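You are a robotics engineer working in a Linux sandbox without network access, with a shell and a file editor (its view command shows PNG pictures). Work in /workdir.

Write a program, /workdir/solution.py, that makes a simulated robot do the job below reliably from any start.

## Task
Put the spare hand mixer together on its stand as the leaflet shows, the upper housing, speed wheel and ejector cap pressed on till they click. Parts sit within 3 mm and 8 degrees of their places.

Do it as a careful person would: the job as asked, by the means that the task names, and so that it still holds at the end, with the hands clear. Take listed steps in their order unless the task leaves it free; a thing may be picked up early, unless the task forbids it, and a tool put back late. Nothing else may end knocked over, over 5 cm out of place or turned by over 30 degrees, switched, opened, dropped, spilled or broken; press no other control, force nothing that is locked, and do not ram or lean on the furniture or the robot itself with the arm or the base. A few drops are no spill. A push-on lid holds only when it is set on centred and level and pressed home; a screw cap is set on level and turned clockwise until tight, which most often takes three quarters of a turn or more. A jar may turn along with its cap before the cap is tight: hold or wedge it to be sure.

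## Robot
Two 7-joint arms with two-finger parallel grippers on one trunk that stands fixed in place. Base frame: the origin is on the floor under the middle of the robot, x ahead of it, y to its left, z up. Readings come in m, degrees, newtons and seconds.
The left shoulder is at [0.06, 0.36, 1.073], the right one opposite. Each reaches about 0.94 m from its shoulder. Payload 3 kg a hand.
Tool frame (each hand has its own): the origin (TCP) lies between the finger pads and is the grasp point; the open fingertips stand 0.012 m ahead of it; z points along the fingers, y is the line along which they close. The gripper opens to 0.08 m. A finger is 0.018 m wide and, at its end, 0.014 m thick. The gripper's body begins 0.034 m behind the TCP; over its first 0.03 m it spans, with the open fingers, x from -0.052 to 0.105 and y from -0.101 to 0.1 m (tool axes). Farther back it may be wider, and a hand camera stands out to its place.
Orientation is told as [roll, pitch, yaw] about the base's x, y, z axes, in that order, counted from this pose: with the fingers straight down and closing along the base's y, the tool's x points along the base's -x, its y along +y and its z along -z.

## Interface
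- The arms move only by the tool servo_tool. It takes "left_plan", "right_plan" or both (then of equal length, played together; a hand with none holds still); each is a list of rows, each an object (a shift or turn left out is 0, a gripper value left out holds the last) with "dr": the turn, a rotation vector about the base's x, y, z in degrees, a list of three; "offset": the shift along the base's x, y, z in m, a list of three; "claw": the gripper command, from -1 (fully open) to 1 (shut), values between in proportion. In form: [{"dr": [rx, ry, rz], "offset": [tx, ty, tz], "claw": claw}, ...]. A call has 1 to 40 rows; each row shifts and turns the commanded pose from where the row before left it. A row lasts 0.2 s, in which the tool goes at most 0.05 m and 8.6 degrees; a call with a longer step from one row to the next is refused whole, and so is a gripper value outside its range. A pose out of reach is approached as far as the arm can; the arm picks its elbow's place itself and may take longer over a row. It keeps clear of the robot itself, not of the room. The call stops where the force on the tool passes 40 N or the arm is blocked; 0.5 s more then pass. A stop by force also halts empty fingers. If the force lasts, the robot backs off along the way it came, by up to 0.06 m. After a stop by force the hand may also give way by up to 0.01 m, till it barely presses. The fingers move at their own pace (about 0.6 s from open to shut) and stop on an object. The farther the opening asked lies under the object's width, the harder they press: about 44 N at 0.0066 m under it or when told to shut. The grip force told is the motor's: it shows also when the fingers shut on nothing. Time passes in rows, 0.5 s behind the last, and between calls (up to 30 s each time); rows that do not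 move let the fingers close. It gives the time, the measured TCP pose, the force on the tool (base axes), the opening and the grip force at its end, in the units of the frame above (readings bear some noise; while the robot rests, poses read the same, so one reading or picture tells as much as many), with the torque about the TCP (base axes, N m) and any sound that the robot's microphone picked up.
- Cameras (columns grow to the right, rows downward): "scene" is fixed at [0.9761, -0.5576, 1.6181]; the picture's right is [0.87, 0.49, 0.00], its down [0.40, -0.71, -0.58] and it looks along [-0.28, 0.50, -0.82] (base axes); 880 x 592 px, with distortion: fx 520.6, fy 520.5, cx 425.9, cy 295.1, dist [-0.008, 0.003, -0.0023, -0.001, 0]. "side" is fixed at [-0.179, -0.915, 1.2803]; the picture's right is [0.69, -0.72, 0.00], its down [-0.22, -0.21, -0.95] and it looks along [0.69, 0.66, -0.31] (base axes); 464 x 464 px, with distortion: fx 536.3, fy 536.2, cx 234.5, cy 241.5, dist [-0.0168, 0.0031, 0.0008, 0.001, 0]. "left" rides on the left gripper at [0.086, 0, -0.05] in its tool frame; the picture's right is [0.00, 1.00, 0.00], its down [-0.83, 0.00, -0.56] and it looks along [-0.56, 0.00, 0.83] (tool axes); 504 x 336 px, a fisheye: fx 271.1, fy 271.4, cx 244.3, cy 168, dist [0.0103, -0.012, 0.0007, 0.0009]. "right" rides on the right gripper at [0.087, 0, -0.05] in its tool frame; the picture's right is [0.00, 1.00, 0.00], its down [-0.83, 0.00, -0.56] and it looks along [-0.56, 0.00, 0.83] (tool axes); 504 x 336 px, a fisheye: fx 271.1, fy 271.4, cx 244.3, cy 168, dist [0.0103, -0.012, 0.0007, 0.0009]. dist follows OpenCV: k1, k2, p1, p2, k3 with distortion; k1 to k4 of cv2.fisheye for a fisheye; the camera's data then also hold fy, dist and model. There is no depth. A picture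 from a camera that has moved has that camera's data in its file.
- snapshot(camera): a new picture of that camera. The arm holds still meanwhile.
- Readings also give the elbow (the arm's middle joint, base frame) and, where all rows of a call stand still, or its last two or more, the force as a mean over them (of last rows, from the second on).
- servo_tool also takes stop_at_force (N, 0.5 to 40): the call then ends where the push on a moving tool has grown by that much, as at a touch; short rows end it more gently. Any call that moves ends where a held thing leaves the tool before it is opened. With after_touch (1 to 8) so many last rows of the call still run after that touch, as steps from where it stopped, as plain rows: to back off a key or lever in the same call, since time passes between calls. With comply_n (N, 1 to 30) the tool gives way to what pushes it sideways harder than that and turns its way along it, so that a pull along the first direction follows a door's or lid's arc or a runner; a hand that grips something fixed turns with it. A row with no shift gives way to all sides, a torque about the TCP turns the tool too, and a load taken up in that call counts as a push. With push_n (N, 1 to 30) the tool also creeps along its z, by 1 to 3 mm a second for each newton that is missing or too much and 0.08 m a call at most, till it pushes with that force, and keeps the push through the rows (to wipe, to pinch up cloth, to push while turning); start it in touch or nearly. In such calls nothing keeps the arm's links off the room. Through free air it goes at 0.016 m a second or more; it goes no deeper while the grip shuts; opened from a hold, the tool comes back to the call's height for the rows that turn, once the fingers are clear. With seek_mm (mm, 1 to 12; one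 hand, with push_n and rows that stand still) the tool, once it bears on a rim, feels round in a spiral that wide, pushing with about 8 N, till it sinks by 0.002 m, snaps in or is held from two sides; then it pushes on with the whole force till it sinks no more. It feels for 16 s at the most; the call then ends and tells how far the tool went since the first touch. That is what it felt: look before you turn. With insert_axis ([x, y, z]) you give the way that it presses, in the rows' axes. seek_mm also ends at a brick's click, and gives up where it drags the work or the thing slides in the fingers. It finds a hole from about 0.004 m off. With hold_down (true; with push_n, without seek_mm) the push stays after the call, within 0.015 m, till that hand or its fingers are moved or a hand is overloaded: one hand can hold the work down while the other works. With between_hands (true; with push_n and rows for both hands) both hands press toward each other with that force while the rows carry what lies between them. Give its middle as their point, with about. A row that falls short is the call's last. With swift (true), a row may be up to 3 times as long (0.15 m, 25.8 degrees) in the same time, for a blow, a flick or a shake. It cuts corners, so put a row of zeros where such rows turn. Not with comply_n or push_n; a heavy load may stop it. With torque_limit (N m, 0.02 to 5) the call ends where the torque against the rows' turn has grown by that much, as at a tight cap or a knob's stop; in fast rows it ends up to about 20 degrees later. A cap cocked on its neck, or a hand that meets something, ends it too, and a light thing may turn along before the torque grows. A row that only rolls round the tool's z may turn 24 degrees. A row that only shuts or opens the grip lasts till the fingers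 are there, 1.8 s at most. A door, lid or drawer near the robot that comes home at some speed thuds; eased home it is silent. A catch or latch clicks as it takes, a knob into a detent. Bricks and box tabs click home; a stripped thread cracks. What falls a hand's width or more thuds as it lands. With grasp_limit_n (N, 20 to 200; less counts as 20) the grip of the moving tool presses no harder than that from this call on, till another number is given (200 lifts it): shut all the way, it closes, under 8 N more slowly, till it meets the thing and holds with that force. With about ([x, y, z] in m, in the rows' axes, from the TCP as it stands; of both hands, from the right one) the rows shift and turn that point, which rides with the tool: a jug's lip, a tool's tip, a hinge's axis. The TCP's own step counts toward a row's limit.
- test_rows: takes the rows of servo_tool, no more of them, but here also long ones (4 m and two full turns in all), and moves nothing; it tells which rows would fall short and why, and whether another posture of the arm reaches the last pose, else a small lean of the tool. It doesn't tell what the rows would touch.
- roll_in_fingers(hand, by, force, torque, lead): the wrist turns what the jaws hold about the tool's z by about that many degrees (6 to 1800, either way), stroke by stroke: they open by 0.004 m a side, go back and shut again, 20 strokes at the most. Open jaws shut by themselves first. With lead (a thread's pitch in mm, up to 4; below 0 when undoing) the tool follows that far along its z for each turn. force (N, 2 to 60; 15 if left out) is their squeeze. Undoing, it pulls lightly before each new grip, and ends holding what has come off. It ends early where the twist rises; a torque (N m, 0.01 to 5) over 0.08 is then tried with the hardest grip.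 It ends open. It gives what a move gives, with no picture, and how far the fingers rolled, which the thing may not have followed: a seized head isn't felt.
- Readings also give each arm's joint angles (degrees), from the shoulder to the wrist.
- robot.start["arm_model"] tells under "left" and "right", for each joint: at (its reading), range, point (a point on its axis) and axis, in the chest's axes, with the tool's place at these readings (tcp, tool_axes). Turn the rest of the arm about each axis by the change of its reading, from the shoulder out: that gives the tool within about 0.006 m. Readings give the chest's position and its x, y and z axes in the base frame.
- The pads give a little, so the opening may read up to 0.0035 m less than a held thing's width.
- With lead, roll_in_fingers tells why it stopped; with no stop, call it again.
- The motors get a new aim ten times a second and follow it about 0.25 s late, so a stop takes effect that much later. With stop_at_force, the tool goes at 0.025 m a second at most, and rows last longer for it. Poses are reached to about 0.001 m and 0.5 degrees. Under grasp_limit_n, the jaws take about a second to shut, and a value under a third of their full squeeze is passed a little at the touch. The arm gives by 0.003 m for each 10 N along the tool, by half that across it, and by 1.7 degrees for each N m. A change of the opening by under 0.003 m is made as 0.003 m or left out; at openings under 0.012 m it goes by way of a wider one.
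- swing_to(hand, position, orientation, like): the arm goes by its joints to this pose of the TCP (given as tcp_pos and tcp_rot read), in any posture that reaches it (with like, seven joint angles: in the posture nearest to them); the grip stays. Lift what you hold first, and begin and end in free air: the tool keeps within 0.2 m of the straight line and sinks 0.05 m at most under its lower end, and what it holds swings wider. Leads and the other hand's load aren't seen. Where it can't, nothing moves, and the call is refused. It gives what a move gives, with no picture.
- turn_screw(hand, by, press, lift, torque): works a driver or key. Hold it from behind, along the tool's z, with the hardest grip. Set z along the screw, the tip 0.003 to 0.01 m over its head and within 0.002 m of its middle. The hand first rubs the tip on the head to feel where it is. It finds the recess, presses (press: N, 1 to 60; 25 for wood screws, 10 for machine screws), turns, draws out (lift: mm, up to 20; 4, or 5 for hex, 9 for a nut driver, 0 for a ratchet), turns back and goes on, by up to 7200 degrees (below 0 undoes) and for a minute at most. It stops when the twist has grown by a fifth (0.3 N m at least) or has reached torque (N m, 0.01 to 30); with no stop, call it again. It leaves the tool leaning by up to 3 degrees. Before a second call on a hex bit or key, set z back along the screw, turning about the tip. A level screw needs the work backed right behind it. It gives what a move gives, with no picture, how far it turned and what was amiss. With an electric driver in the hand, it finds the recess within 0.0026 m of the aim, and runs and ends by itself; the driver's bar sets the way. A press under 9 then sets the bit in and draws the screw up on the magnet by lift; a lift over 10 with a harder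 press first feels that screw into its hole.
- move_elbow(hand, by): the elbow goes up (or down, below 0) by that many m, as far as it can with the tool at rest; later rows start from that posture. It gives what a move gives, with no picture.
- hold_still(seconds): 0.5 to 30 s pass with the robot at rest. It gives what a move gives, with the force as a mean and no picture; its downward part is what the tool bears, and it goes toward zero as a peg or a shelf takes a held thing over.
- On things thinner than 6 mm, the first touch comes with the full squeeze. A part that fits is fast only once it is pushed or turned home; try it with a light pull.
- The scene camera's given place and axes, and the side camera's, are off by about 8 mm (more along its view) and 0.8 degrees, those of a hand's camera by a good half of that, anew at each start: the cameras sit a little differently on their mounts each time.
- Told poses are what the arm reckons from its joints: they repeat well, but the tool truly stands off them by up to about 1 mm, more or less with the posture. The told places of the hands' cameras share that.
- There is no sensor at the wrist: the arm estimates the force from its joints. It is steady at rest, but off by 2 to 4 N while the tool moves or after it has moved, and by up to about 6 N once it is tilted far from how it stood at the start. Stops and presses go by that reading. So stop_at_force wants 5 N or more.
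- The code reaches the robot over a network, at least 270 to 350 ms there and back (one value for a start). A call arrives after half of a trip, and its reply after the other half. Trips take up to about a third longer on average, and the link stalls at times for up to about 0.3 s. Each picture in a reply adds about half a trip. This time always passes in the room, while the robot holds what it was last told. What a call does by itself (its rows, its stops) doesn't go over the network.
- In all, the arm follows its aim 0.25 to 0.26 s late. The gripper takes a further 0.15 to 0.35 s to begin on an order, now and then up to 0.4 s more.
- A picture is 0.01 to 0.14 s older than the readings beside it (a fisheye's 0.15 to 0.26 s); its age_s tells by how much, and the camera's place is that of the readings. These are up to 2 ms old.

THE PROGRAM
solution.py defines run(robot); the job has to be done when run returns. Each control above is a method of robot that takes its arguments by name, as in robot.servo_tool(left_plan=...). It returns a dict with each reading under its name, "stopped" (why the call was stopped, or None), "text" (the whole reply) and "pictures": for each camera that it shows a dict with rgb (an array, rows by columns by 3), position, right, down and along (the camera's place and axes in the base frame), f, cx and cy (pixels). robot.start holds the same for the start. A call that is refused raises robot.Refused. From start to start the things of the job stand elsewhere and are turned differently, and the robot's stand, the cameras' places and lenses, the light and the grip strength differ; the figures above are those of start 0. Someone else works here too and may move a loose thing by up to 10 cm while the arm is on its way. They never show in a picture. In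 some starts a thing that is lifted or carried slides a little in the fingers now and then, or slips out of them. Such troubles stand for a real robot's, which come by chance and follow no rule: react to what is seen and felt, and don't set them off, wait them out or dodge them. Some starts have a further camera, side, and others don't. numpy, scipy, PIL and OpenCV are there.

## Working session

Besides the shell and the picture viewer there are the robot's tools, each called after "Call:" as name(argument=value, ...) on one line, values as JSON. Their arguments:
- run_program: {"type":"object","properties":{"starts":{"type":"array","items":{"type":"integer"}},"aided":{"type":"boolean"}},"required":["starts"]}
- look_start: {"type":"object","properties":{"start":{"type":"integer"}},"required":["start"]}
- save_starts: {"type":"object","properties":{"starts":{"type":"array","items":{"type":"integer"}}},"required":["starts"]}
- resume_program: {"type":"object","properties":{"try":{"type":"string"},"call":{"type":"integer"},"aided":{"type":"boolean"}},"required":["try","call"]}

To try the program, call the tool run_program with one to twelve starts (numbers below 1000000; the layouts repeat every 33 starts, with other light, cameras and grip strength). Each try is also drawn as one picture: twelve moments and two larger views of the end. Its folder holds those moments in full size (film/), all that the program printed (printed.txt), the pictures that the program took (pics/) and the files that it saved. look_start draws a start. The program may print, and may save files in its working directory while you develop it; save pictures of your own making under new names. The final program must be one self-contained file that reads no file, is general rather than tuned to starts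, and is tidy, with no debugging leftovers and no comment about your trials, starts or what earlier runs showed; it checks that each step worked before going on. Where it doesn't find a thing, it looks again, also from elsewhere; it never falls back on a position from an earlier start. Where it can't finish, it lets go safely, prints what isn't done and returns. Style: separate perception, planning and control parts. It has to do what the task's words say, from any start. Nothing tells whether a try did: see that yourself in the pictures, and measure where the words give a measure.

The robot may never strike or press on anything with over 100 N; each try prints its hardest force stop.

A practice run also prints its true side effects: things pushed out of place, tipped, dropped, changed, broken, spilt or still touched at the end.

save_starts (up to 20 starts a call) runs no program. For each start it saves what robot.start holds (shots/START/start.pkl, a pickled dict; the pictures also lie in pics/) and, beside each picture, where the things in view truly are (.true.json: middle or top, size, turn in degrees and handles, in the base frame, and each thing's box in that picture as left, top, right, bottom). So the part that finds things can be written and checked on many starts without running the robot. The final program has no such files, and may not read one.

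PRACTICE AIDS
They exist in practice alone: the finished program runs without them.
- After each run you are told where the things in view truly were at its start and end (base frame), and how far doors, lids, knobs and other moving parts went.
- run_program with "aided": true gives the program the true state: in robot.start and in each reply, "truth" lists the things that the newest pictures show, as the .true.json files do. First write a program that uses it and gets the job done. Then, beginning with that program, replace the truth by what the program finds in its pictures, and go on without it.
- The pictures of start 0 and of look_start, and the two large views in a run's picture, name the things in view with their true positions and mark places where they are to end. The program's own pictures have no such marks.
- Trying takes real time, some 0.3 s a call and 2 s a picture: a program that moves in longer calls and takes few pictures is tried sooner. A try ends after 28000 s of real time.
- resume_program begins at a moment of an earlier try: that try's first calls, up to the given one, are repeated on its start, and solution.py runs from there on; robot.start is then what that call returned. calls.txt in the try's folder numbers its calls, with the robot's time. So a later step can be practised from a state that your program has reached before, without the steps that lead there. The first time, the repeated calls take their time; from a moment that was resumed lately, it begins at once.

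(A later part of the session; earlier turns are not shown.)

```bash
cd /workdir; cat src/f_find.py src/g_bench.py
```

```text
def find_mount(view):
    """Finds how a hand's camera sits on its mount, from the two finger pads in its picture."""
    camera, reach, guesses = view.camera, 45, []
    for along in range(-15, 16, 3):
        camera.pose = camera.told @ shift(z=along)
        pads = [Edges(view, finger) for finger in view.fingers]
        scores = [pad.scores(reach, by_colour=False) for pad in pads]
        guesses.append((*peak(sum(ndimage.maximum_filter(s, 5) for s in scores)), camera.pose, pads, scores))
    common, _, camera.pose, pads, scores = max(guesses, key=lambda guess: guess[1])
    column, row = common + reach
    for pad, score in zip(pads, scores):
        pad.assume(common + peak(np.pad(score, 3)[row:row + 7, column:column + 7])[0])
    solve(pads, [camera])
    fit([(view, finger) for finger in view.fingers], [camera])
    return min(Edges(view, finger).support() for finger in view.fingers)


def aligned(view, body, others, reach):
    """The score and the edges of the body under the best shift of the picture by up to reach mm."""
    edges = Edges(view, body, others, most=400)
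    pixels = int(np.clip(reach * view.scale(body.centre(view.tools)), 2, MARGIN - 4))
    offset, score = peak(edges.scores(pixels, by_colour=STEEL not in body.kind.colours))
    return score * min(1, 2 * edges.in_sight), edges.assume(offset)


def likeness(views, body, others):
    """How well the views show the body where it is believed to be; nearer and freer views count more."""
    seen = [Edges(view, body, others) for view in views]
    weights = np.array([edges.weights.sum() * edges.in_sight + 1e-6 for edges in seen])
    sight = min(1, 3 * max(edges.in_sight for edges in seen))
    return sight * float(weights @ [edges.likeness() for edges in seen] / weights.sum())


def best_match(view, body, poses, others, reach, keep=3):
    """Tries the body at these poses, each within reach mm, refines the best and tells how like it is."""
    tried = []
    for body.pose in poses:
        tried.append((*aligned(view, body, others, reach), body.pose))
    results = []
    for _, edges, pose in sorted(tried, key=lambda t: -t[0])[:keep]:
        body.pose = body.prior = pose
        solve([edges], [body])
        fit([(view, body)], [body], others)
        results.append((likeness([view], body, others), body.pose, pose))
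    value, body.pose, body.prior = max(results, key=lambda result: result[0])
    return value


def colour_spots(view, kind, level, others):
    """Where patches of the kind's colour and size lie over the table, the clearest first."""
    shape, cell = kind.shape, 2.0
    ground = np.meshgrid(*(np.arange(low, high, cell) for low, high in WORK_AREA.T))
    points = np.dstack([*ground, np.full_like(ground[0], level + min(0.6 * shape.bounds[1, 2], 40))])
    pixels = view.project(points)
    free = 1 - cv2.dilate(view.covered([*others, *view.fingers]), np.ones((5, 5), np.uint8))
    mask = sample(view.coloured(kind.colours[:1]) * free, pixels) * view.shows(pixels)
    width = (12 if kind is MOTOR else min(0.4 * shape.radius, 60)) / cell
    narrow, wide = (cv2.GaussianBlur(mask, (0, 0), k * width, borderType=cv2.BORDER_CONSTANT) for k in (1, 2))
    response = narrow - 0.8 * wide
    peaks = (response == ndimage.maximum_filter(response, int(3 * width) + 1)) & (response > 0.02)
    return list(points[peaks][np.argsort(-response[peaks])])


def recognise(view, kind, spots, level, others, rests=(np.eye(4),)):
    """The thing of this kind that best fits one of the spots, resting on the level in one of these ways."""
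    shape, poses = kind.shape, []
    for rest in rests:
        for yaw in np.arange(0, max(kind.period, 1) if lean(rest) < 1 else 360, np.clip(600 / shape.radius, 6, 20)):
            pose = shift(z=level) @ turn(z=yaw) @ rest
            middle = apply(pose, shape.middle)
            poses += [shift(*spot[:2] - middle[:2]) @ pose for spot in spots]
    if kind is LEAFLET:
        poses = [pose for pose in poses if pose[0, 1] > 0.7]    # its page faces the robot
    body = Body(kind, np.eye(4), spread=LEANING if kind is BEATER else RESTING)
    return body if poses and best_match(view, body, poses, others, 6 + 0.3 * shape.radius, 5) > 0.2 else None


class ColourVolume:
    """A grid in a box of space that tells where all the views show one of some colours."""

    def __init__(self, views, colours, others, level, low, high, cell):
        self.low, self.cell = np.maximum(low, [*WORK_AREA[0], level - 2 * cell]), cell
        grid = np.stack(np.meshgrid(*map(np.arange, self.low, high, [cell] * 3), indexing="ij"), axis=-1)
        votes = voters = 0
        for view in views:
            mask = view.coloured(colours)
            rivals = [body for body in others if np.sum(view.covered([body]) * (mask - 0.25)) > 0]
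            free = 1 - cv2.dilate(view.covered(rivals + view.fingers), np.ones((5, 5), np.uint8))
            free = (free * view.over_table(level)).astype(np.float32)
            pixels = view.project(grid.reshape(-1, grid.shape[2], 3))
            seen = sample(free, pixels) * view.shows(pixels)
            votes, voters = votes + seen * sample(mask, pixels), voters + seen
        self.values = (votes / np.maximum(voters, 1.7)).reshape(grid.shape[:3]) ** 2
        self.values[grid[..., 2] < level - cell] = 0

    def blurred(self, width):
        return ndimage.gaussian_filter(self.values, width / self.cell, mode="constant")

    def spots(self, width):
        """The middles of the patches of about this width, the clearest first."""
        response = self.blurred(width) - self.blurred(2.5 * width)
        peaks = response == ndimage.maximum_filter(response, int(5 * width / self.cell) | 1)
        peaks &= response > max(0.004, 0.15 * response.max())
        return list(self.low + self.cell * np.argwhere(peaks)[np.argsort(-response[peaks])])

    def poses(self, shape, spot, chains=64):
        """Poses near the spot in which the shape lies best within the colour, the best first."""
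        random, middle = np.random.default_rng(0), shape.cloud.mean(axis=0)
        points = random.permutation(shape.cloud)[:200] - middle
        turns, places = np.tile(np.eye(3), (chains, 1, 1)), np.tile(spot, (chains, 1))
        for width in np.geomspace(3, 0.03, 20):
            values = self.blurred(max(0.6 * self.cell, 0.15 * shape.radius * min(width, 0.6)))
            steps = random.normal(size=(chains, 80, 6)) * width * (np.arange(80) > 0)[:, None]
            twists = Rotation.from_rotvec(steps[..., 3:].reshape(-1, 3)).as_matrix().reshape(chains, 80, 3, 3)
            turns, places = twists @ turns[:, None], places[:, None] + steps[..., :3] * shape.radius * 0.4 / (1 + width)
            cells = (points @ turns.transpose(0, 1, 3, 2) + places[:, :, None] - self.low) / self.cell
            scores = ndimage.map_coordinates(values, cells.reshape(-1, 3).T, order=1).reshape(chains, 80, -1).mean(axis=2)
            turns, places, scores = (v[np.arange(chains), scores.argmax(axis=1)] for v in (turns, places, scores))
        poses = np.tile(np.eye(4), (chains, 1, 1))
        poses[:, :3, :3], poses[:, :3, 3] = turns, places - turns @ middle
        self.dbg = np.sort(scores)[::-1]
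        return [poses[i] for i in np.argsort(-scores) if scores[i] > 0.75 * scores.max()]


class Bench:
    """What is known about the things on the table."""

    SURE = 0.4      # the likeness from which a thing counts as seen

    def __init__(self):
        self.level = TABLE_HEIGHT
        self.bodies = []

    def all(self, kind):
        return [body for body in self.bodies if body.kind is kind]

    def discover(self, views, kind):
        """Looks in the views for one more thing of this kind, where such things stand at first."""
        board = self.all(BOARD)[0] if kind in BOARD_WARE else None
        level = self.level + (BOARD_TOP if board else 0)
        guesses = []
        for view in views:
            if kind is BEATER:
                spots = [spot for spot in apply(board.pose, BOARD_SOCKETS)
                         if all(np.linalg.norm(spot - other.pose[:3, 3]) > 30 for other in self.all(BEATER))]
            else:
                spots = colour_spots(view, kind, level, [body for body in self.bodies if body is not board])
            if board:
                spots = [spot for spot in spots if board.kind.shape.spans(apply(inverse(board.pose), spot))]
            guesses.append(recognise(view, kind, spots[:3], level, self.bodies))
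        return self.adopt(views, [guess for guess in guesses if guess])

    def adopt(self, views, guesses):
        """Takes in the guess, or a look-alike of it, that all views agree with best."""
        results, tried = [], []
        for guess in guesses:
            for twin in guess.kind.look_alikes:
                body = Body(guess.kind, guess.pose @ twin, spread=guess.spread)
                if all(np.abs(difference(body.pose, pose)).max() > 4 for pose in tried):
                    tried.append(body.pose)
                    fit([(view, body) for view in views], [body], self.bodies, (6, 4, 3, 2))
                    results.append((likeness(views, body, self.bodies), body))
        value, body = max(results, key=lambda result: result[0], default=(0.0, None))
        self.dbg = sorted([round(r[0], 2) for r in results])[::-1]
        if value < self.SURE:
            return None
        self.bodies.append(body)
        return body

    def traces(self, views, kind, centre, reach):
        """The places within reach of the centre where a thing of this kind may be, the likeliest first."""
        low, high = (np.r_[centre[:2] + sign * reach, self.level + z] for sign, z in ((-1, 0), (1, 170)))
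        volume = ColourVolume(views, kind.colours[:1], self.bodies, self.level, low, high, 3.0)
        return volume.spots(np.clip(0.25 * kind.shape.radius, 4, 12))

    def retrieve(self, views, kind, spot, guesses=()):
        """Takes in a thing of this kind that lies near the spot in whatever way."""
        shape, guesses = kind.shape, list(guesses)
        reach = 1.6 * shape.radius + 8
        volume = ColourVolume(views, kind.colours, self.bodies, self.level, spot - reach, spot + reach, reach / 60 + 0.5)
        flip = shift(*shape.middle) @ turn(x=180) @ shift(*-shape.middle)
        for pose in volume.poses(shape, spot):
            if len(guesses) < 16 and not any(kind.alike(pose, other) for other in guesses):
                guesses += [pose, pose @ flip] if kind.flips else [pose]
        self.dbg2 = volume.dbg[[0, 5, 30]], len(guesses)
        return self.adopt(views, [Body(kind, pose, spread=TUMBLED) for pose in guesses])

    def calibrate(self, views, anchors):
        """Fits the cameras' mounts, and the table's height, to large things that are seen from several places."""
        unknowns = [*{view.camera: None for view in views}, *anchors]
        for anchor in anchors:
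            anchor.believe((20, 20, 10, 0.05, 0.05, 20))
        pads = [(view, finger) for view in views for finger in view.fingers]
        sightings = [(view, anchor) for view in views for anchor in anchors if Edges(view, anchor).in_sight > 0.4]
        solve([Edges(*pad).match(2) for pad in pads]
              + [aligned(view, anchor, self.bodies, 15)[1] for view, anchor in sightings], unknowns, 3)
        fit(pads + sightings, unknowns, self.bodies, (4, 3, 2, 2, 2))
        level = np.mean([anchor.pose[2, 3] for anchor in anchors])
        if abs(level - self.level) > 2.5:
            self.level = level
        for anchor in anchors:
            anchor.stand_at(self.level).believe((20, 20, 0.05, 0.02, 0.02, 20))
        fit(pads + sightings, unknowns, self.bodies, (2, 2))

    def refind(self, view, body):
        """Finds a resting thing anew near its believed place; it is left as it was if it is not there."""
        believed, kind = body.pose, body.kind
        yaws = [0] if kind.period == 0 else np.array([-2, -1, 0, 1, 2]) * np.clip(400 / kind.shape.radius, 4, 15)
        body.believe(LEANING if kind in (BEATER, WHEEL) else RESTING)
        results = []
        for twin in kind.look_alikes:
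            poses = [nudged(believed, [0, 0, 0, 0, 0, yaw]) @ twin for yaw in yaws]
            results.append((best_match(view, body, poses, self.bodies, 12, keep=2), body.pose))
        value, body.pose = max(results, key=lambda result: result[0])
        self.dbg = [round(r[0], 2) for r in results]
        if value < self.SURE:
            body.pose = believed
        return value >= self.SURE

    def refit(self, view, body, spread, prior=None):
        """Corrects the pose of a thing that is near its believed place, and tells how like it is."""
        believed = body.pose
        if Edges(view, body, self.bodies).in_sight < 0.15:
            return 0.0
        body.believe(spread)
        value = best_match(view, body, [body.resting_pose() if prior is None else prior], self.bodies, 5)
        self.dbg = [round(value, 2)]
        if value < 0.3:
            body.pose = believed
        return value
```

```bash
cd /workdir; cat src/h_plan.py
```

```text
# ======================================================================================
# Planning
# ======================================================================================


class Step(NamedTuple):
    """One part's place in the assembly."""
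    kind: Kind
    parent: Kind
    seat: np.ndarray        # its pose on the parent
    entry: float            # the height over the seat at which it meets its pocket, pin or lip
    fall: float = 0.0       # how far over the seat it may be let go, where the fingers cannot follow it
    clicks: bool = False


STEPS = [
    Step(LOWER, STAND, shift(-16, 0, 20), 8.0),
    Step(MOTOR, LOWER, shift(0, 0, 4), 10.7, fall=7),
    Step(WHEEL, LOWER, shift(-50, 17.5, 6), 10.8, fall=6),
    Step(WHEEL, LOWER, shift(-50, -17.5, 6), 10.8, fall=6),
    Step(BRUSH, LOWER, shift(33.5, 19.5, 4), 10.7, fall=7),
    Step(BRUSH, LOWER, shift(33.5, -19.5, 4), 10.7, fall=7),
    Step(SWITCH, LOWER, shift(74, 0, 4), 11.6, fall=7),
    Step(YOKE, LOWER, shift(-50, 0, 38), 11.6),
    Step(SPRING, YOKE, shift(0, 0, 8.5), 15.5),
    Step(UPPER, LOWER, shift(0, 0, 27.6), 6.2, clicks=True),
    Step(CAP, UPPER, shift(-56, 0, 94), 8.7, clicks=True),
    Step(DIAL, UPPER, shift(-20, 0, 94), 7.8, clicks=True),
    Step(BEATER, STAND, shift(102, 28, 20), 25.6),
    Step(BEATER, STAND, shift(102, -28, 20), 25.6),
]


class Grasp(NamedTuple):
    pose: np.ndarray        # of the tool, in the part's frame
    width: float
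    cost: float

    @property
    def approach_opening(self):
        return min(80.0, self.width + 15)

    @property
    def release_opening(self):
        return min(80.0, self.width + 8)


def pinches(points, yaws, width, tilts=(0, -8, 8, -15, 15, -22, 22, -30, 30), cost=0.0):
    """Grasps of a width at these points; the first point and the first tilt are liked best."""
    return [Grasp(pointing(*point, yaw, tilt), width, cost + 0.2 * (point != points[0]) + (tilt - tilts[0]) ** 2 / 500)
            for point in points for yaw in yaws for tilt in tilts]


GRASPS = {
    LOWER: pinches([(-5, -38, 30), (-20, -38, 30), (-5, 38, 30), (-20, 38, 30)], (0, 180), 6.5),
    MOTOR: pinches([(0, 0, 38)], (0, 180), 44),
    WHEEL: pinches([(0, 0, 35.5)], (0,), 13),
    BRUSH: pinches([(0, 0, 38.5), (-2.5, 0, 38.5), (2.5, 0, 38.5)], (0,), 14)
    + pinches([(0, 0, 38.5)], (90,), 12, cost=0.5),
    SWITCH: pinches([(0, 0, 36), (-2.5, 0, 36), (2.5, 0, 36)], (0,), 26) + pinches([(0, 0, 36)], (90,), 12, cost=0.5),
    YOKE: pinches([(0, 0, 14.5), (0, 0, 16)], (90,), 18),
    SPRING: pinches([(0, 0, 17)], (0,), 13),
    UPPER: pinches([(5, 0, 86), (-10, 0, 86), (25, 0, 86)], (180,), 26) + pinches([(5, 0, 86)], (0,), 26, cost=2),
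    CAP: pinches([(0, 0, 15), (0, 0, 16.5)], (0,), 17.8),
    DIAL: pinches([(0, 0, 14.5), (0, 0, 16)], (0,), 21),
    BEATER: pinches([(0, 0, 112)], (0,), 45, (50, 42, 58, 70, 80, 90))
    + pinches([(0, 0, 50)], (0, -10, 10, -20, 20, -30, 30, 45), 6, (-90, -85)),
}


def hand_boxes(opening, width=None):
    """The low and high corners of boxes round the hand; with a width, the fingers' way to it is included."""
    inner, outer = (opening if width is None else width) / 2, opening / 2
    finger = np.array([[[-9, inner, -6], [9, outer + 14, 12.5]], [[-9.5, inner + 8, -15], [9.5, outer + 19, -6]],
                       [[-10, inner + 9, -25], [10, outer + 23, -15]], [[-11, inner + 11, -34], [11, outer + 27, -25]]])
    body = [[[-32, -102, -110], [32, 102, -34]], [[-53, -30, -90], [-32, 30, -44]], [[32, -25, -100], [96, 25, -48]],
            [[96, -25, -100], [106, 25, -56]], [[-50, -50, -260], [50, 50, -110]]]
    return np.concatenate([finger, np.sort(finger * [1, -1, 1], axis=1), body])


def hand_body(tool, opening):
    """A hand as an obstacle for the other."""
    shape = Shape(2.5)
    for low, high in hand_boxes(opening):
        shape.box(*(high - low)[:2], low[2], high[2], shift(*(high + low)[:2] / 2))
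    return Body(Kind("hand", shape, []), tool)


def gap(tool, boxes, body, horizon=20.0):
    """The distance from the boxes to the body, up to the horizon; below 0 where they cut into it."""
    shape, local, least = body.kind.shape, inverse(tool) @ body.placed(), horizon
    middle = apply(local, shape.middle)
    near = np.linalg.norm(middle - np.clip(middle, boxes[:, 0], boxes[:, 1]), axis=1) < shape.radius + horizon
    points = local[:3, :3] @ shape.cloud.T + local[:3, 3:] if near.any() else None
    for low, high in boxes[near]:
        close = points[:, (points[2] > low[2] - least - 20) & (points[2] < high[2] + max(least, 0))]
        outside = np.maximum(low[:, None] - close, close - high[:, None])
        distances = np.linalg.norm(np.maximum(outside, 0), axis=0) + np.minimum(outside.max(axis=0), 0)
        least = distances.min(initial=least)
    return least


def lowest(tool, boxes):
    """The height of each box's lowest corner."""
    return tool[2, 3] + (boxes * tool[2, :3]).min(axis=1).sum(axis=1)


def crowding(tool, boxes, bodies, level, room):
    """The cost of having less than so much room round the hand; infinite where it would touch."""
    heights = lowest(tool, boxes) - level
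    if heights.min() < 0.8 or heights[8:].min() < 6:
        return np.inf
    cost = 0.0
    for body in bodies:
        free = gap(tool, boxes, body, room)
        if free < 0.3:
            return np.inf
        cost += 4 * (1 - free / room) ** 2
    return cost


class Linkage:
    """An arm's joints, to tell in what posture and how easily it reaches a pose."""

    EASY = np.array([0.0, 35, 0, 95, 0, 50, -45])
    STRAIGHT_ELBOW = 36.0

    def __init__(self, model, chest):
        self.at, self.limits = np.array(model["at"], float), np.array(model["range"], float)
        self.limits[3, 0] = self.STRAIGHT_ELBOW
        self.points, self.axes = apply(chest, 1000 * np.array(model["point"])), unit(model["axis"]) @ chest[:3, :3].T
        self.tool = shift(*apply(chest, 1000 * np.array(model["tcp"])))
        self.tool[:3, :3] = Rotation.from_matrix(chest[:3, :3] @ np.transpose(model["tool_axes"])).as_matrix()

    def forward(self, joints):
        """The tool's poses, and the joints' points and axes, for rows of joint angles."""
        poses, points, axes = np.tile(np.eye(4), (len(joints), 1, 1)), [], []
        for point, axis, change in zip(self.points, self.axes, (joints - self.at).T):
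            points.append(poses[:, :3, :3] @ point + poses[:, :3, 3])
            axes.append(poses[:, :3, :3] @ axis)
            poses[:, :3, :3] = poses[:, :3, :3] @ Rotation.from_rotvec(np.outer(change, axis), degrees=True).as_matrix()
            poses[:, :3, 3] = points[-1] - poses[:, :3, :3] @ point
        return poses @ self.tool, np.stack(points, axis=1), np.stack(axes, axis=1)

    def solve(self, goals):
        """Joint angles for these poses, and a cost of the strain in each that is infinite out of reach."""
        goals = np.array(goals)
        joints = np.tile(self.EASY, (len(goals), 1))
        joints[:, 0] = np.degrees(np.arctan2(*(goals[:, :2, 3] - self.points[0, :2]).T[::-1]))
        twist = self.forward(joints)[0][:, :3, :3].transpose(0, 2, 1) @ goals[:, :3, :3]
        joints[:, 6] += np.degrees(np.arctan2(twist[:, 1, 0] - twist[:, 0, 1], twist[:, 0, 0] + twist[:, 1, 1]))
        for _ in range(30):
            poses, points, axes = self.forward(joints)
            twist = Rotation.from_matrix(goals[:, :3, :3] @ poses[:, :3, :3].transpose(0, 2, 1)).as_rotvec()
            error = np.c_[goals[:, :3, 3] - poses[:, :3, 3], 200 * twist]
            slopes = np.concatenate([np.cross(axes, poses[:, None, :3, 3] - points), 200 * axes], axis=2)
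            normal = slopes.transpose(0, 2, 1) @ slopes + 200 * np.eye(6)
            step = np.degrees(slopes @ np.linalg.solve(normal, error[..., None]))[..., 0]
            joints += step * np.minimum(1, 15 / np.abs(step).max(axis=1, keepdims=True).clip(1e-9))
            joints[:, :6] = np.clip(joints[:, :6], *self.limits[:6].T)
        joints[:, 6] = wrap(joints[:, 6] - self.limits[6].mean()) + self.limits[6].mean()
        margins = np.minimum(joints - self.limits[:, 0], self.limits[:, 1] - joints)
        strain = 10 * np.sum(np.maximum(0, 1 - margins / [35, 25, 35, 35, 35, 40, 60]) ** 2, axis=1)
        reached = (np.linalg.norm(error, axis=1) < 1) & np.all(margins > [10, 8, 10, 10, 10, 10, 20], axis=1)
        return joints, np.where(reached, strain, np.inf)


class Choice(NamedTuple):
    """A tool pose at which to take or to leave a part."""
    cost: float
    tool: np.ndarray = None
    grasp: Grasp = None
    fall: float = 0.0


def cheapest(choices, appraise):
    """The best of the choices after an appraisal that can only add to their costs."""
    best = Choice(np.inf)
    for choice in sorted(choices, key=lambda c: c.cost):
        if choice.cost >= best.cost:
            break
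        best = min(best, appraise(choice), key=lambda c: c.cost)
    return best


class Planner:
    """Chooses grasps, postures and ways for one arm."""

    def __init__(self, bench, linkage):
        self.bench, self.linkage = bench, linkage

    def others(self, part):
        return [body for body in self.bench.bodies if body is not part and not body.held]

    def reachable(self, choices):
        """The choices that the arm reaches from above or from the side, with the strain added to their costs."""
        choices = [choice for choice in choices if choice.tool[2, 2] < 0.15]
        strains = self.linkage.solve([choice.tool for choice in choices])[1] if choices else []
        return [c._replace(cost=c.cost + strain) for c, strain in zip(choices, strains) if strain < np.inf]

    def takings(self, part, grasps):
        """All ways to lay these grasps on the part; the hand may lean sideways to reach a large part far out."""
        rolls = (0, -5, 5, -10, 10, -15, 15, -20, 20) if part.kind is UPPER else (0,)
        return self.reachable(Choice(grasp.cost + abs(roll) / 6, part.placed() @ spin @ grasp.pose @ turn(x=roll), grasp)
                              for grasp in grasps for spin in part.kind.spins for roll in rolls)

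    def leavings(self, part, grasps, goal):
        return self.reachable(Choice(0.0, goal @ spin @ grasp.pose, grasp) for grasp in grasps for spin in part.kind.spins)

    def appraise_taking(self, part, choice):
        opening, width = choice.grasp.approach_opening, choice.grasp.width
        if gap(choice.tool, hand_boxes(opening), part, 1) < 0:
            return Choice(np.inf)
        cost = crowding(choice.tool, hand_boxes(opening, width), self.others(part), self.bench.level, 12)
        return choice._replace(cost=choice.cost + cost)

    def appraise_leaving(self, part, choice, most_fall):
        """Adds the cost of the crowding, at the best height to let go."""
        boxes = hand_boxes(choice.grasp.release_opening, choice.grasp.width)

        def crowded(low):
            cost = crowding(shift(z=low.fall) @ low.tool, boxes, self.others(part), self.bench.level, 4)
            return low._replace(cost=low.cost + cost)

        falls = np.linspace(0, most_fall, int(np.ceil(most_fall / 1.5)) + 1)
        return cheapest([choice._replace(cost=choice.cost + 0.5 * fall, fall=fall) for fall in falls], crowded)

    def leave(self, part, grasp, goal, most_fall=0.0):
        """The best tool pose to set the part down at the goal with this grasp."""
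        return cheapest(self.leavings(part, [grasp], goal), lambda c: self.appraise_leaving(part, c, most_fall))

    def leaving_costs(self, part, grasps, goal, most_fall=0.0):
        """A function that tells what it costs to set the part down at the goal with one of these grasps."""
        leavings, known = self.leavings(part, grasps, goal), {}

        def cost(grasp):
            if id(grasp) not in known:
                known[id(grasp)] = cheapest([choice for choice in leavings if choice.grasp is grasp],
                                            lambda c: self.appraise_leaving(part, c, most_fall)).cost
            return known[id(grasp)]

        return cost

    def take(self, part, sequel):
        """The best tool pose to take the part; sequel tells the cost of going on with a grasp."""
        def appraise(choice):
            cost = choice.cost + sequel(choice.grasp)
            return self.appraise_taking(part, choice._replace(cost=cost)) if cost < np.inf else Choice(np.inf)

        return cheapest(self.takings(part, GRASPS[part.kind]), appraise)

    def viewpoint(self, target, distances=(170, 220, 280), avoid=()):
        """A tool pose from which the camera looks down on the target past the fingers."""
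        choices = []
        for far in distances:
            for yaw in range(-90, 91, 30):
                for tilt in (0, -15, 15):
                    tool = pointing(*target, yaw, tilt) @ shift(0.5 * far - 86, 0, 50 - 0.866 * far)
                    cost = distances.index(far) + abs(yaw) / 60 + abs(tilt) / 30
                    if all(angle_between(tool[:3, 0], other[:3, 0]) > 45 for other in avoid):
                        choices.append(Choice(cost, tool))

        def appraise(choice):
            return choice._replace(cost=choice.cost + crowding(choice.tool, hand_boxes(30), self.others(None),
                                                               self.bench.level + 40, 25) * 3)

        return cheapest(self.reachable(choices), appraise).tool

    def route(self, joints, start, goal, boxes, floor):
        """Poses from start to goal: up, across as low as is clear and over the floor, and down."""
        aim = self.linkage.solve([goal])[0][0]
        count = int(max(distance(start, goal) / 20, np.abs(aim - joints).max() / 4)) + 3
        shares = (1 - np.cos(np.linspace(0, np.pi, count))) / 2
        across = self.linkage.forward(joints + np.outer(shares, aim - joints))[0]
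        first, last = (np.r_[0, 0, 0, difference(*pair)[3:]] for pair in ((start, across[0]), (goal, across[-1])))
        across = np.array([nudged(pose, first + share * (last - first)) for pose, share in zip(across, shares)])
        bodies = self.others(None)
        for height in np.arange(min(start[2, 3], goal[2, 3]), self.bench.level + 330, 12):
            ends = [np.r_[pose[:2, 3], max(pose[2, 3], height)] for pose in (start, goal)]
            across[:, :3, 3] = ends[0] + np.outer(shares, ends[1] - ends[0])
            if (all(lowest(pose, boxes).min() > floor for pose in across)
                    and all(gap(pose, boxes, body, 15) >= 15 for pose in across for body in bodies)):
                break
        return [across[0], *across, across[-1], goal]
```

```bash
cd /workdir; cat src/i_control.py src/j_job.py; cat exp/tail.py
```

```text
# ======================================================================================
# Control
# ======================================================================================


class Setback(Exception):
    """Something did not go as planned; the step is taken up again from what is seen."""


class Failure(Exception):
    """The job cannot go on."""


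class Link:
    """The robot's latest readings, and the calls that renew them."""

    def __init__(self, robot):
        self.robot, self.reading, self.clicks = robot, robot.start, 0

    def call(self, control, **arguments):
        self.reading = getattr(self.robot, control)(**arguments)
        heard = self.reading["text"].partition("heard:")[2].partition("\n")[0]
        self.clicks += "snap" in heard or "click" in heard
        return self.reading["stopped"]

    def tool(self, hand):
        pose = shift(*1000 * np.array(self.reading[hand + "_tcp_pos"]))
        pose[:3, :3] = Rotation.from_euler("xyz", self.reading[hand + "_tcp_rot"], degrees=True).as_matrix()
        return pose @ FINGERS_DOWN

    @property
    def tools(self):
        return {hand: self.tool(hand) for hand in ("left", "right")}


class Arm:
    """Moves one hand, and takes pictures with its camera."""

    TOUCH = 7.0     # N

    def __init__(self, link, hand, bench):
        self.link, self.hand, self.bench = link, hand, bench
        start = link.robot.start
        chest = shift(*1000 * np.array(start["chest position"]))
        chest[:3, :3] = np.transpose(start["chest axes"])
        self.planner = Planner(bench, Linkage(start["arm_model"][hand], chest))
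        self.camera = Camera(start["pictures"][hand], hand, self.pose)
        self.rest = pointing(430, 430 if hand == "left" else -430, bench.level + 280)
        self.load = self.grasp = self.as_taken = None

    @property
    def pose(self):
        return self.link.tool(self.hand)

    @property
    def opening(self):
        return 1000 * self.link.reading[self.hand + "_gripper_width"]

    @property
    def joints(self):
        return np.array(self.link.reading[self.hand + "_joint angles"])

    def look(self):
        picture = self.link.robot.snapshot(camera=self.hand)["pictures"][self.hand]
        return View(picture, self.camera, self.link.tools, self.opening)

    def servo(self, rows, **options):
        stopped = self.link.call("servo_tool", **{self.hand + "_plan": rows}, **options)
        self.check_load()
        return stopped

    def check_load(self):
        if self.load and self.opening < self.grasp.width - max(3.5, 0.3 * self.grasp.width):
            name = self.load.kind.name
            self.link.lost = self.load
            self.unload()
            raise Setback(f"the {name} has slipped out of the fingers")

    def unload(self):
        self.load.pose, self.load.carrier = self.load.placed(self.link.tools), None
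        self.load = None

    def follow(self, poses, pace=40.0, opening=None, rest=0, **options):
        """Moves through the poses by at most pace mm a row, from where the tool is; tells why it stopped."""
        rows = []
        for start, end in zip([self.pose, *poses], poses):
            step = difference(end, start)
            count = int(max(np.linalg.norm(step[:3]) / pace, np.linalg.norm(step[3:]) / 7.5)) + 1
            rows += [{"offset": list(step[:3] / count / 1000), "dr": list(step[3:] / count)} for _ in range(count)]
        rows += [{"offset": [0.0, 0.0, 0.0]} for _ in range(rest)]
        if opening is not None:
            rows[0]["claw"] = 1 - opening / 40
        for first in range(0, len(rows), 40):
            stopped = self.servo(rows[first:first + 40], **options)
            if stopped:
                return stopped
        return None

    def set_opening(self, opening):
        self.servo([{"claw": 1 - opening / 40}])

    def travel(self, goal, opening=None):
        """Goes to a pose in free air, over whatever stands in between, and comes to rest."""
        boxes = hand_boxes(max(self.opening, opening or 0))
        if self.load:
            points = apply(self.load.pose, self.load.kind.shape.cloud)
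            boxes = np.concatenate([boxes, [[points.min(axis=0), points.max(axis=0)]]])
        for _ in range(2):
            if np.linalg.norm(difference(goal, self.pose)[[0, 1, 3, 4, 5]]) < 15:
                poses = [goal]
            else:
                far = np.linalg.norm((goal - self.pose)[:2, 3]) > 80 and not self.load
                poses = self.planner.route(self.joints, self.pose, goal, boxes, self.bench.level + (115 if far else 20))
            stopped = self.follow(poses, 35, opening, rest=3)
            if stopped:
                raise Setback(f"the {self.hand} arm was stopped on its way: {stopped}")
            if np.linalg.norm(difference(goal, self.pose)) < 4:
                return
        raise Setback(f"the {self.hand} hand did not get to where it was sent")

    def settle(self, goal, pace=10.0):
        """Goes straight to a pose close by, to within the arm's fineness."""
        for _ in range(3):
            if self.follow([goal], pace, rest=2):
                raise Setback(f"the {self.hand} hand met something")
            if np.linalg.norm(difference(goal, self.pose)) < 0.8:
                break

    def feel(self, goal, pace=2.0):
        """Goes slowly toward a pose, until it touches; tells how far it has left to go."""
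        way = unit(goal[:3, 3] - self.pose[:3, 3])
        self.follow([nudged(self.pose, np.r_[way * (way @ (goal - self.pose)[:3, 3]), 0, 0, 0])], pace, rest=1,
                    stop_at_force=self.TOUCH)
        return way @ (goal - self.pose)[:3, 3]

    def lift(self, height, pace=12.0):
        if self.follow([shift(z=height) @ self.pose], pace, rest=3):
            raise Setback(f"the {self.hand} hand was held back")

    def press(self, force):
        """Pushes straight down with this force for a moment, and tells whether that made a click."""
        clicks = self.link.clicks
        self.servo([{"offset": [0.0, 0.0, 0.0]}] * 12, push_n=force, insert_axis=[0, 0, -1])
        self.servo([{"offset": [0.0, 0.0, 0.0]}] * 2)
        return self.link.clicks > clicks

    def grip(self, part, grasp):
        """Shuts the fingers on the part, which they centre and square."""
        self.set_opening(0)
        actual = inverse(self.pose) @ part.placed(self.link.tools)
        ideal = min((inverse(spin @ grasp.pose) for spin in part.kind.spins),
                    key=lambda pose: np.linalg.norm(difference(pose, actual)))
        found, slant = self.opening, abs(difference(actual, ideal)[3])
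        if not -3.3 < found - grasp.width < 1.7 + 0.3 * slant:
            self.set_opening(grasp.approach_opening)
            raise Setback(f"the fingers shut to {found:.1f} mm on the {part.kind.name}, not {grasp.width:.1f} mm")
        offset = difference(actual @ inverse(ideal), np.eye(4)) * [1, 0, 1, 0, 1, 0]
        part.pose, part.carrier = nudged(np.eye(4), offset) @ inverse(grasp.pose), self.hand
        part.height = None
        self.load, self.grasp, self.as_taken = part, grasp, part.pose

    def release(self):
        """Lets go, and backs away along the fingers."""
        self.unload()
        self.set_opening(self.grasp.release_opening)
        self.follow([self.pose @ shift(z=-45)], 12, rest=3)

    def park(self):
        if distance(self.pose, self.rest) > 20:
            self.travel(self.rest)


class Job:
    """Takes the steps of the leaflet in turn, and checks each."""

    ATTEMPTS = 3
    HOVER = 45.0

    def __init__(self, robot):
        self.link, self.bench = Link(robot), Bench()
        self.left, self.right = self.arms = [Arm(self.link, hand, self.bench) for hand in ("left", "right")]
        self.done = []

    def other(self, arm):
        return self.right if arm is self.left else self.left

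    def survey(self):
        """Finds everything on the table, and the cameras' true places on the hands."""
        bench, start = self.bench, self.link.robot.start
        first = [View(start["pictures"][arm.hand], arm.camera, self.link.tools, arm.opening) for arm in self.arms]
        for view in first:
            view.tints
            trace("mount", find_mount(view))
        views = {}
        for arm, places in ((self.left, [(600, 180, 220, 0, 0), (700, 220, 210, 0, 12)]),
                            (self.right, [(600, -380, 200, 0, 5), (560, -120, 220, 0, 12), (600, -230, 220, 0, 0)])):
            views[arm] = []
            for x, y, height, yaw, tilt in places:
                arm.travel(pointing(x, y, bench.level + height, yaw, tilt), opening=10)
                views[arm].append(arm.look())
            if arm is self.left:
                arm.park()
        anchors = [bench.discover(views[self.right][1:], STAND), bench.discover(views[self.left], BOARD)]
        if None in anchors:
            raise Failure("the stand or the drying board is not to be seen")
        bench.calibrate(first + views[self.left] + views[self.right], anchors)
        trace("level", bench.level, [arm.camera.pose[:3, 3] for arm in self.arms])
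        for kind in (LOWER, LEAFLET, UPPER, MOTOR, YOKE, BRUSH, BRUSH, SWITCH, CAP, DIAL, BEATER, BEATER, WHEEL, WHEEL, SPRING):
            body = bench.discover(views[self.left if kind in (LOWER, *BOARD_WARE) else self.right], kind)
            if not body:
                trace("NOT FOUND", kind.name, bench.dbg[:2])
                arm = self.left if kind in (LOWER, *BOARD_WARE) else self.right
                if kind in BOARD_WARE:
                    self.other(arm).park()
                    arm.travel(arm.planner.viewpoint(anchors[1].centre(), (220, 280)))
                    views[arm].append(arm.look())
                    body = bench.discover(views[arm][-1:], kind)
                    trace("found", kind.name, bench.dbg[:2], body)

    def search(self, part):
        """Looks round for a part that is not where it was believed to be."""
        self.bench.bodies.remove(part)
        centre = np.r_[part.centre()[:2], self.bench.level]
        arm, views = self.left if centre[1] > 40 else self.right, []
        self.other(arm).park()
        for _ in range(3):
            tool = arm.planner.viewpoint(centre, (280, 220, 340), [view.tools[arm.hand] for view in views])
            if tool is not None:
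                arm.travel(tool, 10)
                views.append(arm.look())
                found = self.bench.discover(views, part.kind)
                trace("search", self.bench.dbg[:2], found)
                if found:
                    return
        rescue(self, part)
        raise Failure(f"the {part.kind.name} is not to be found")

    def loose(self, kind):
        return [body for body in self.bench.all(kind) if body not in self.done]

    def goal(self, step):
        return self.bench.all(step.parent)[0].placed() @ step.seat

    def choose(self, step, parts, arms):
        """The arm, the part and the way to take it that suit the step best."""
        options = []
        for arm in arms:
            for part in parts:
                if step.kind is BEATER:
                    sequel = lambda grasp: 0 if grasp.width > 20 else np.inf
                else:
                    sequel = arm.planner.leaving_costs(part, GRASPS[part.kind], self.goal(step), step.fall)
                options.append((arm, part, arm.planner.take(part, sequel)))
        arm, part, choice = min(options, key=lambda option: option[2].cost)
        if choice.cost == np.inf:
            raise Setback(f"no hand can take the {step.kind.name} where it is")
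        return arm, part, choice

    def fetch(self, step):
        """Goes to a loose part, looks at it closely, and takes it."""
        arm, part, choice = self.choose(step, self.loose(step.kind), self.arms)
        if step.kind is UPPER or step is STEPS[-2]:
            self.other(self.right).park()
            parent = self.bench.all(step.parent)[0]
            self.right.travel(self.right.planner.viewpoint(self.goal(step)[:3, 3]), 10)
            self.bench.refit(self.right.look(), parent, SETTLED)
            trace("parent", self.bench.dbg, parent)
        self.other(arm).park()
        for _ in range(3):
            arm.travel(choice.tool @ shift(z=-self.HOVER), choice.grasp.approach_opening)
            believed = part.pose
            if not self.bench.refind(arm.look(), part):
                trace("not there", self.bench.dbg, part)
                self.search(part)
                raise Setback(f"the {part.kind.name} was not where it had been")
            trace("pre", self.bench.dbg, part, difference(part.pose, believed))
            if np.linalg.norm(difference(part.pose, believed) * [1, 1, 1, 1, 1, 0.5 * bool(part.kind.period)]) < 8:
                break
            arm, part, choice = self.choose(step, [part], [arm])
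        if part.kind.period == 0:
            part.pose = part.pose @ turn(z=heading(believed) - heading(part.pose))
        target = part.pose @ inverse(believed) @ choice.tool
        arm.settle(target @ shift(z=-22))
        left = arm.feel(target, 4)
        trace("at part", left, difference(arm.pose, target))
        if left > 2.5:
            raise Setback(f"the fingers met something over the {part.kind.name}")
        arm.grip(part, choice.grasp)
        trace("gripped", arm.opening, difference(part.pose @ choice.grasp.pose, np.eye(4)))
        arm.look()
        trace("  taken", part)
        arm.lift(45 if part.kind is BEATER else 25)
        return arm

    def hand_over(self, giver, step):
        taker, part = self.other(giver), giver.load
        giver.travel(shift(690, 40, self.bench.level + 170) @ turn(z=-86) @ inverse(part.pose))
        self.bench.refit(giver.look(), part, (1, 0.5, 1, 2, 2, 2))
        trace("  in hand", self.bench.dbg, difference(part.pose @ giver.grasp.pose, np.eye(4)), part)
        seen = Body(part.kind, part.placed(self.link.tools))
        hand = hand_body(giver.pose, giver.grasp.release_opening)
        self.bench.bodies.append(hand)
        choice = taker.planner.take(seen, taker.planner.leaving_costs(part, GRASPS[part.kind], self.goal(step)))
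        trace("handover", choice.cost, choice.tool[:3, 2], choice.grasp.pose[:3, 2])
        taker.travel(choice.tool @ shift(z=-110), 30)
        self.bench.bodies.remove(hand)
        taker.settle(choice.tool @ shift(z=-45), 15)
        believed = seen.pose
        self.bench.refit(taker.look(), seen, (2, 2, 2, 1, 1, 2))
        trace("  taker sees", self.bench.dbg, difference(seen.pose, believed), seen)
        target = seen.pose @ inverse(believed) @ choice.tool
        taker.settle(target @ shift(z=-20))
        taker.feel(target, 4)
        giver.unload()
        part.pose = seen.pose
        taker.grip(part, choice.grasp)
        giver.set_opening(giver.grasp.approach_opening)
        giver.follow([giver.pose @ shift(z=-70)], 15)
        giver.park()
        return taker

    def seat(self, arm, step):
        """Brings the held part over its place, looks, and sets it in."""
        part, parent = arm.load, self.bench.all(step.parent)[0]
        choice = arm.planner.leave(part, arm.grasp, self.goal(step), step.fall)
        if choice.cost == np.inf:
            raise Setback(f"the {part.kind.name} cannot be set in as it is held")
        spin = inverse(self.goal(step)) @ choice.tool @ inverse(arm.grasp.pose)
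        if step.kind is BEATER:
            arm.travel(shift(z=step.entry + 30) @ choice.tool @ shift(z=-70))
            arm.follow([shift(z=step.entry + 15) @ choice.tool], 20, rest=3)
        else:
            arm.travel(shift(z=step.entry + 15) @ choice.tool)
        view = arm.look()
        trace("  as taken", arm.opening, part)
        self.bench.refit(view, part, SLID, arm.as_taken)
        trace("  loose", self.bench.dbg, difference(part.pose @ arm.grasp.pose, np.eye(4)), part)
        self.bench.refit(view, part, SLID if step.kind is UPPER else GRIPPED, arm.as_taken)
        trace("  in hand", self.bench.dbg, difference(part.pose @ arm.grasp.pose, np.eye(4)), part)
        if step.kind not in (UPPER, BEATER):
            self.bench.refit(view, parent, SETTLED)
            trace("parent", self.bench.dbg, parent)
        target = self.goal(step) @ spin @ inverse(part.pose)
        ahead = unit((target[:3, 2] - target[:3, 0]) * [1, 1, 0])
        aside = np.cross(UP, ahead)
        for forth, side in ((0, 0), (-1.5, 0), (1.5, 0), (0, 1.5), (0, -1.5), (-3, 0), (3, 0)):
            trial = shift(*forth * ahead + side * aside) @ target
            arm.settle(shift(z=step.entry + 3) @ trial)
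            height = arm.feel(shift(z=-2.5) @ trial) - 2.5
            trace("down", (forth, side), height, "planned", choice.fall, difference(arm.pose, trial), arm.link.reading[arm.hand + "_contact_force"])
            if height < (min(step.fall + 2, step.entry - 1.5) if step.fall else 3.5):
                break
            arm.follow([shift(z=step.entry + 3 - height) @ arm.pose])
        else:
            arm.lift(10)
            raise Setback(f"the {part.kind.name} stays {height:.1f} mm over its place")
        if step.clicks:
            clicked = arm.press(28)
            trace("pressed", clicked, difference(arm.pose, target), arm.link.reading[arm.hand + "_contact_force"])
        else:
            arm.follow([shift(z=0.7) @ arm.pose])
        arm.release()
        part.pose, part.carrier, part.height = step.seat @ spin, parent, step.seat[2, 3]
        view = arm.look()
        if step.kind not in (UPPER, BEATER):
            self.bench.refit(view, parent, SETTLED)
        value = self.bench.refit(view, part, (2, 2, 1, 2, 2, 3))
        trace("seated", value, difference(part.pose, step.seat @ spin), part)
        part.pose = part.resting_pose()
        self.done.append(part)

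    def install(self, step):
        for _ in range(self.ATTEMPTS):
            try:
                arm = next((arm for arm in self.arms if arm.load), None) or self.fetch(step)
                if step.kind is BEATER and arm.grasp.width > 20:
                    arm = self.hand_over(arm, step)
                return self.seat(arm, step)
            except Setback as setback:
                print(f"{step.kind.name}: {setback}")
                if "slipped" in str(setback):
                    rescue(self, step)
                    self.search(self.link.lost)
        raise Failure(f"the {step.kind.name} could not be put in place")

    def run(self):
        self.survey()
        for step in STEPS[len(self.done):]:
            trace("==", step.kind.name, self.link.reading["clock"])
            self.install(step)
        for arm in self.arms:
            arm.park()


def run(robot):
    try:
        Job(robot).run()
    except Failure as failure:
        print(f"Not finished: {failure}.")


# ---- development only ----
import pickle,builtins
TRACE=open('trace.txt','w')
def print(*a,flush=True):
    builtins.print(*a,file=TRACE,flush=True)
    if str(a[0]).startswith(('Not fin','Done')): builtins.print(*a)
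np.set_printoptions(suppress=True,precision=1,linewidth=220)
KIND={'mixer stand':STAND,'drying board':BOARD,'lower mixer housing':LOWER,'upper mixer housing':UPPER,'mixer motor':MOTOR,'worm wheel':WHEEL,'brush holder':BRUSH,'speed switch':SWITCH,'ejector yoke':YOKE,'ejector spring':SPRING,'ejector cap':CAP,'speed wheel':DIAL,'spare beater':BEATER}
class Spy:
    now=None
    def __init__(s,robot):
        s.robot=robot;s.start=robot.start;s.Refused=robot.Refused;s.n=0;s.truth={};s.last=robot.start;s.f=open('log.pkl','wb');s.note('start',{},robot.start);Spy.now=s
    def note(s,name,k,r):
        pickle.dump((name,k,dict(r)),s.f);s.f.flush()
        new={}
        for t in r.get('truth') or []: new.setdefault(t['name'],[]).append(t)
        s.truth.update(new)
        if 'left_tcp_pos' in r: s.last=r
        if name!='start':
            t=r['text']
            if r.get('stopped') and 'as was asked' not in r['stopped']: print(f'    [{s.n}] STOP',r['stopped'][:160])
            for l in t.split('\n'):
                if l.startswith('heard') or 'out of reach' in l or 'short' in l: print(f'    [{s.n}]',l[:160])
    def __getattr__(s,name):
        def call(**k):
            r=getattr(s.robot,name)(**k);s.n+=1;s.note(name,k,r);return r
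        return call
def trace(*a):
    out=[];spy=Spy.now
    for x in a:
        if isinstance(x,Body):
            L=Link.__new__(Link);L.reading=spy.last;T=L.tools;c=x.centre(T);P=x.placed(T)
            ts=[t for n,l in spy.truth.items() if KIND.get(n) is x.kind for t in l]
            if ts:
                t=min(ts,key=lambda t:np.linalg.norm(1000*np.array(t['centre'])-c))
                out.append(f"err{(c-1000*np.array(t['centre']))} yaw{wrap(heading(P)-t['yaw'],x.kind.period) if x.kind.period else 0:.0f} lean{lean(P):.0f}/{t.get('tilt')}")
            else: out.append(f'at{c} yaw{heading(P):.0f} lean{lean(P):.0f}')
        elif isinstance(x,(float,np.floating)): out.append(f'{x:.2f}')
        elif isinstance(x,list) and x and isinstance(x[0],(float,np.floating)): out.append(str([round(float(v),2) for v in x]))
        else: out.append(str(x))
    print(f'[{spy.n}]',*out,flush=True)
def rescue(job,step):
    for arm in job.arms: arm.look() if distance(arm.pose,arm.rest)>30 else 0
    Spy.now.snapshot(camera='scene')
    print('   truth',[(t['centre'],t['yaw'],t['tilt']) for n,l in Spy.now.truth.items() if KIND.get(n) is step.kind for t in l],'tcp',[a.pose[:3,3] for a in job.arms])
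_run=run
def restore(job,st):
    K={k.name:k for k in globals().values() if isinstance(k,Kind)}
    B=[Body(K[n],p) for n,p,c,h in st['bodies']]
    for b,(n,p,c,h) in zip(B,st['bodies']): b.carrier=B[c] if isinstance(c,int) else c;b.height=h
    job.bench.bodies[:]=B;job.bench.level=st['level'];job.done=[B[i] for i in st['done']]
    for a,d in zip(job.arms,st['arms']):
        a.camera.told,a.camera.pose,a.camera.table_tint=d['told'],d['pose'],d['tint'];a.load=None if d['load'] is None else B[d['load']];a.grasp=d['grasp'] and Grasp(*d['grasp']);a.as_taken=d['as_taken']
def run(robot):
    spy=Spy(robot)
    if RESUME:
        st=pickle.load(open(f'/workdir/states/{RESUME}.pkl','rb'));spy.start=st['start'];spy.last=st['reading']
        def survey(job): restore(job,st);job.link.reading=st['reading']
        Job.survey=survey
    _run(spy)
```

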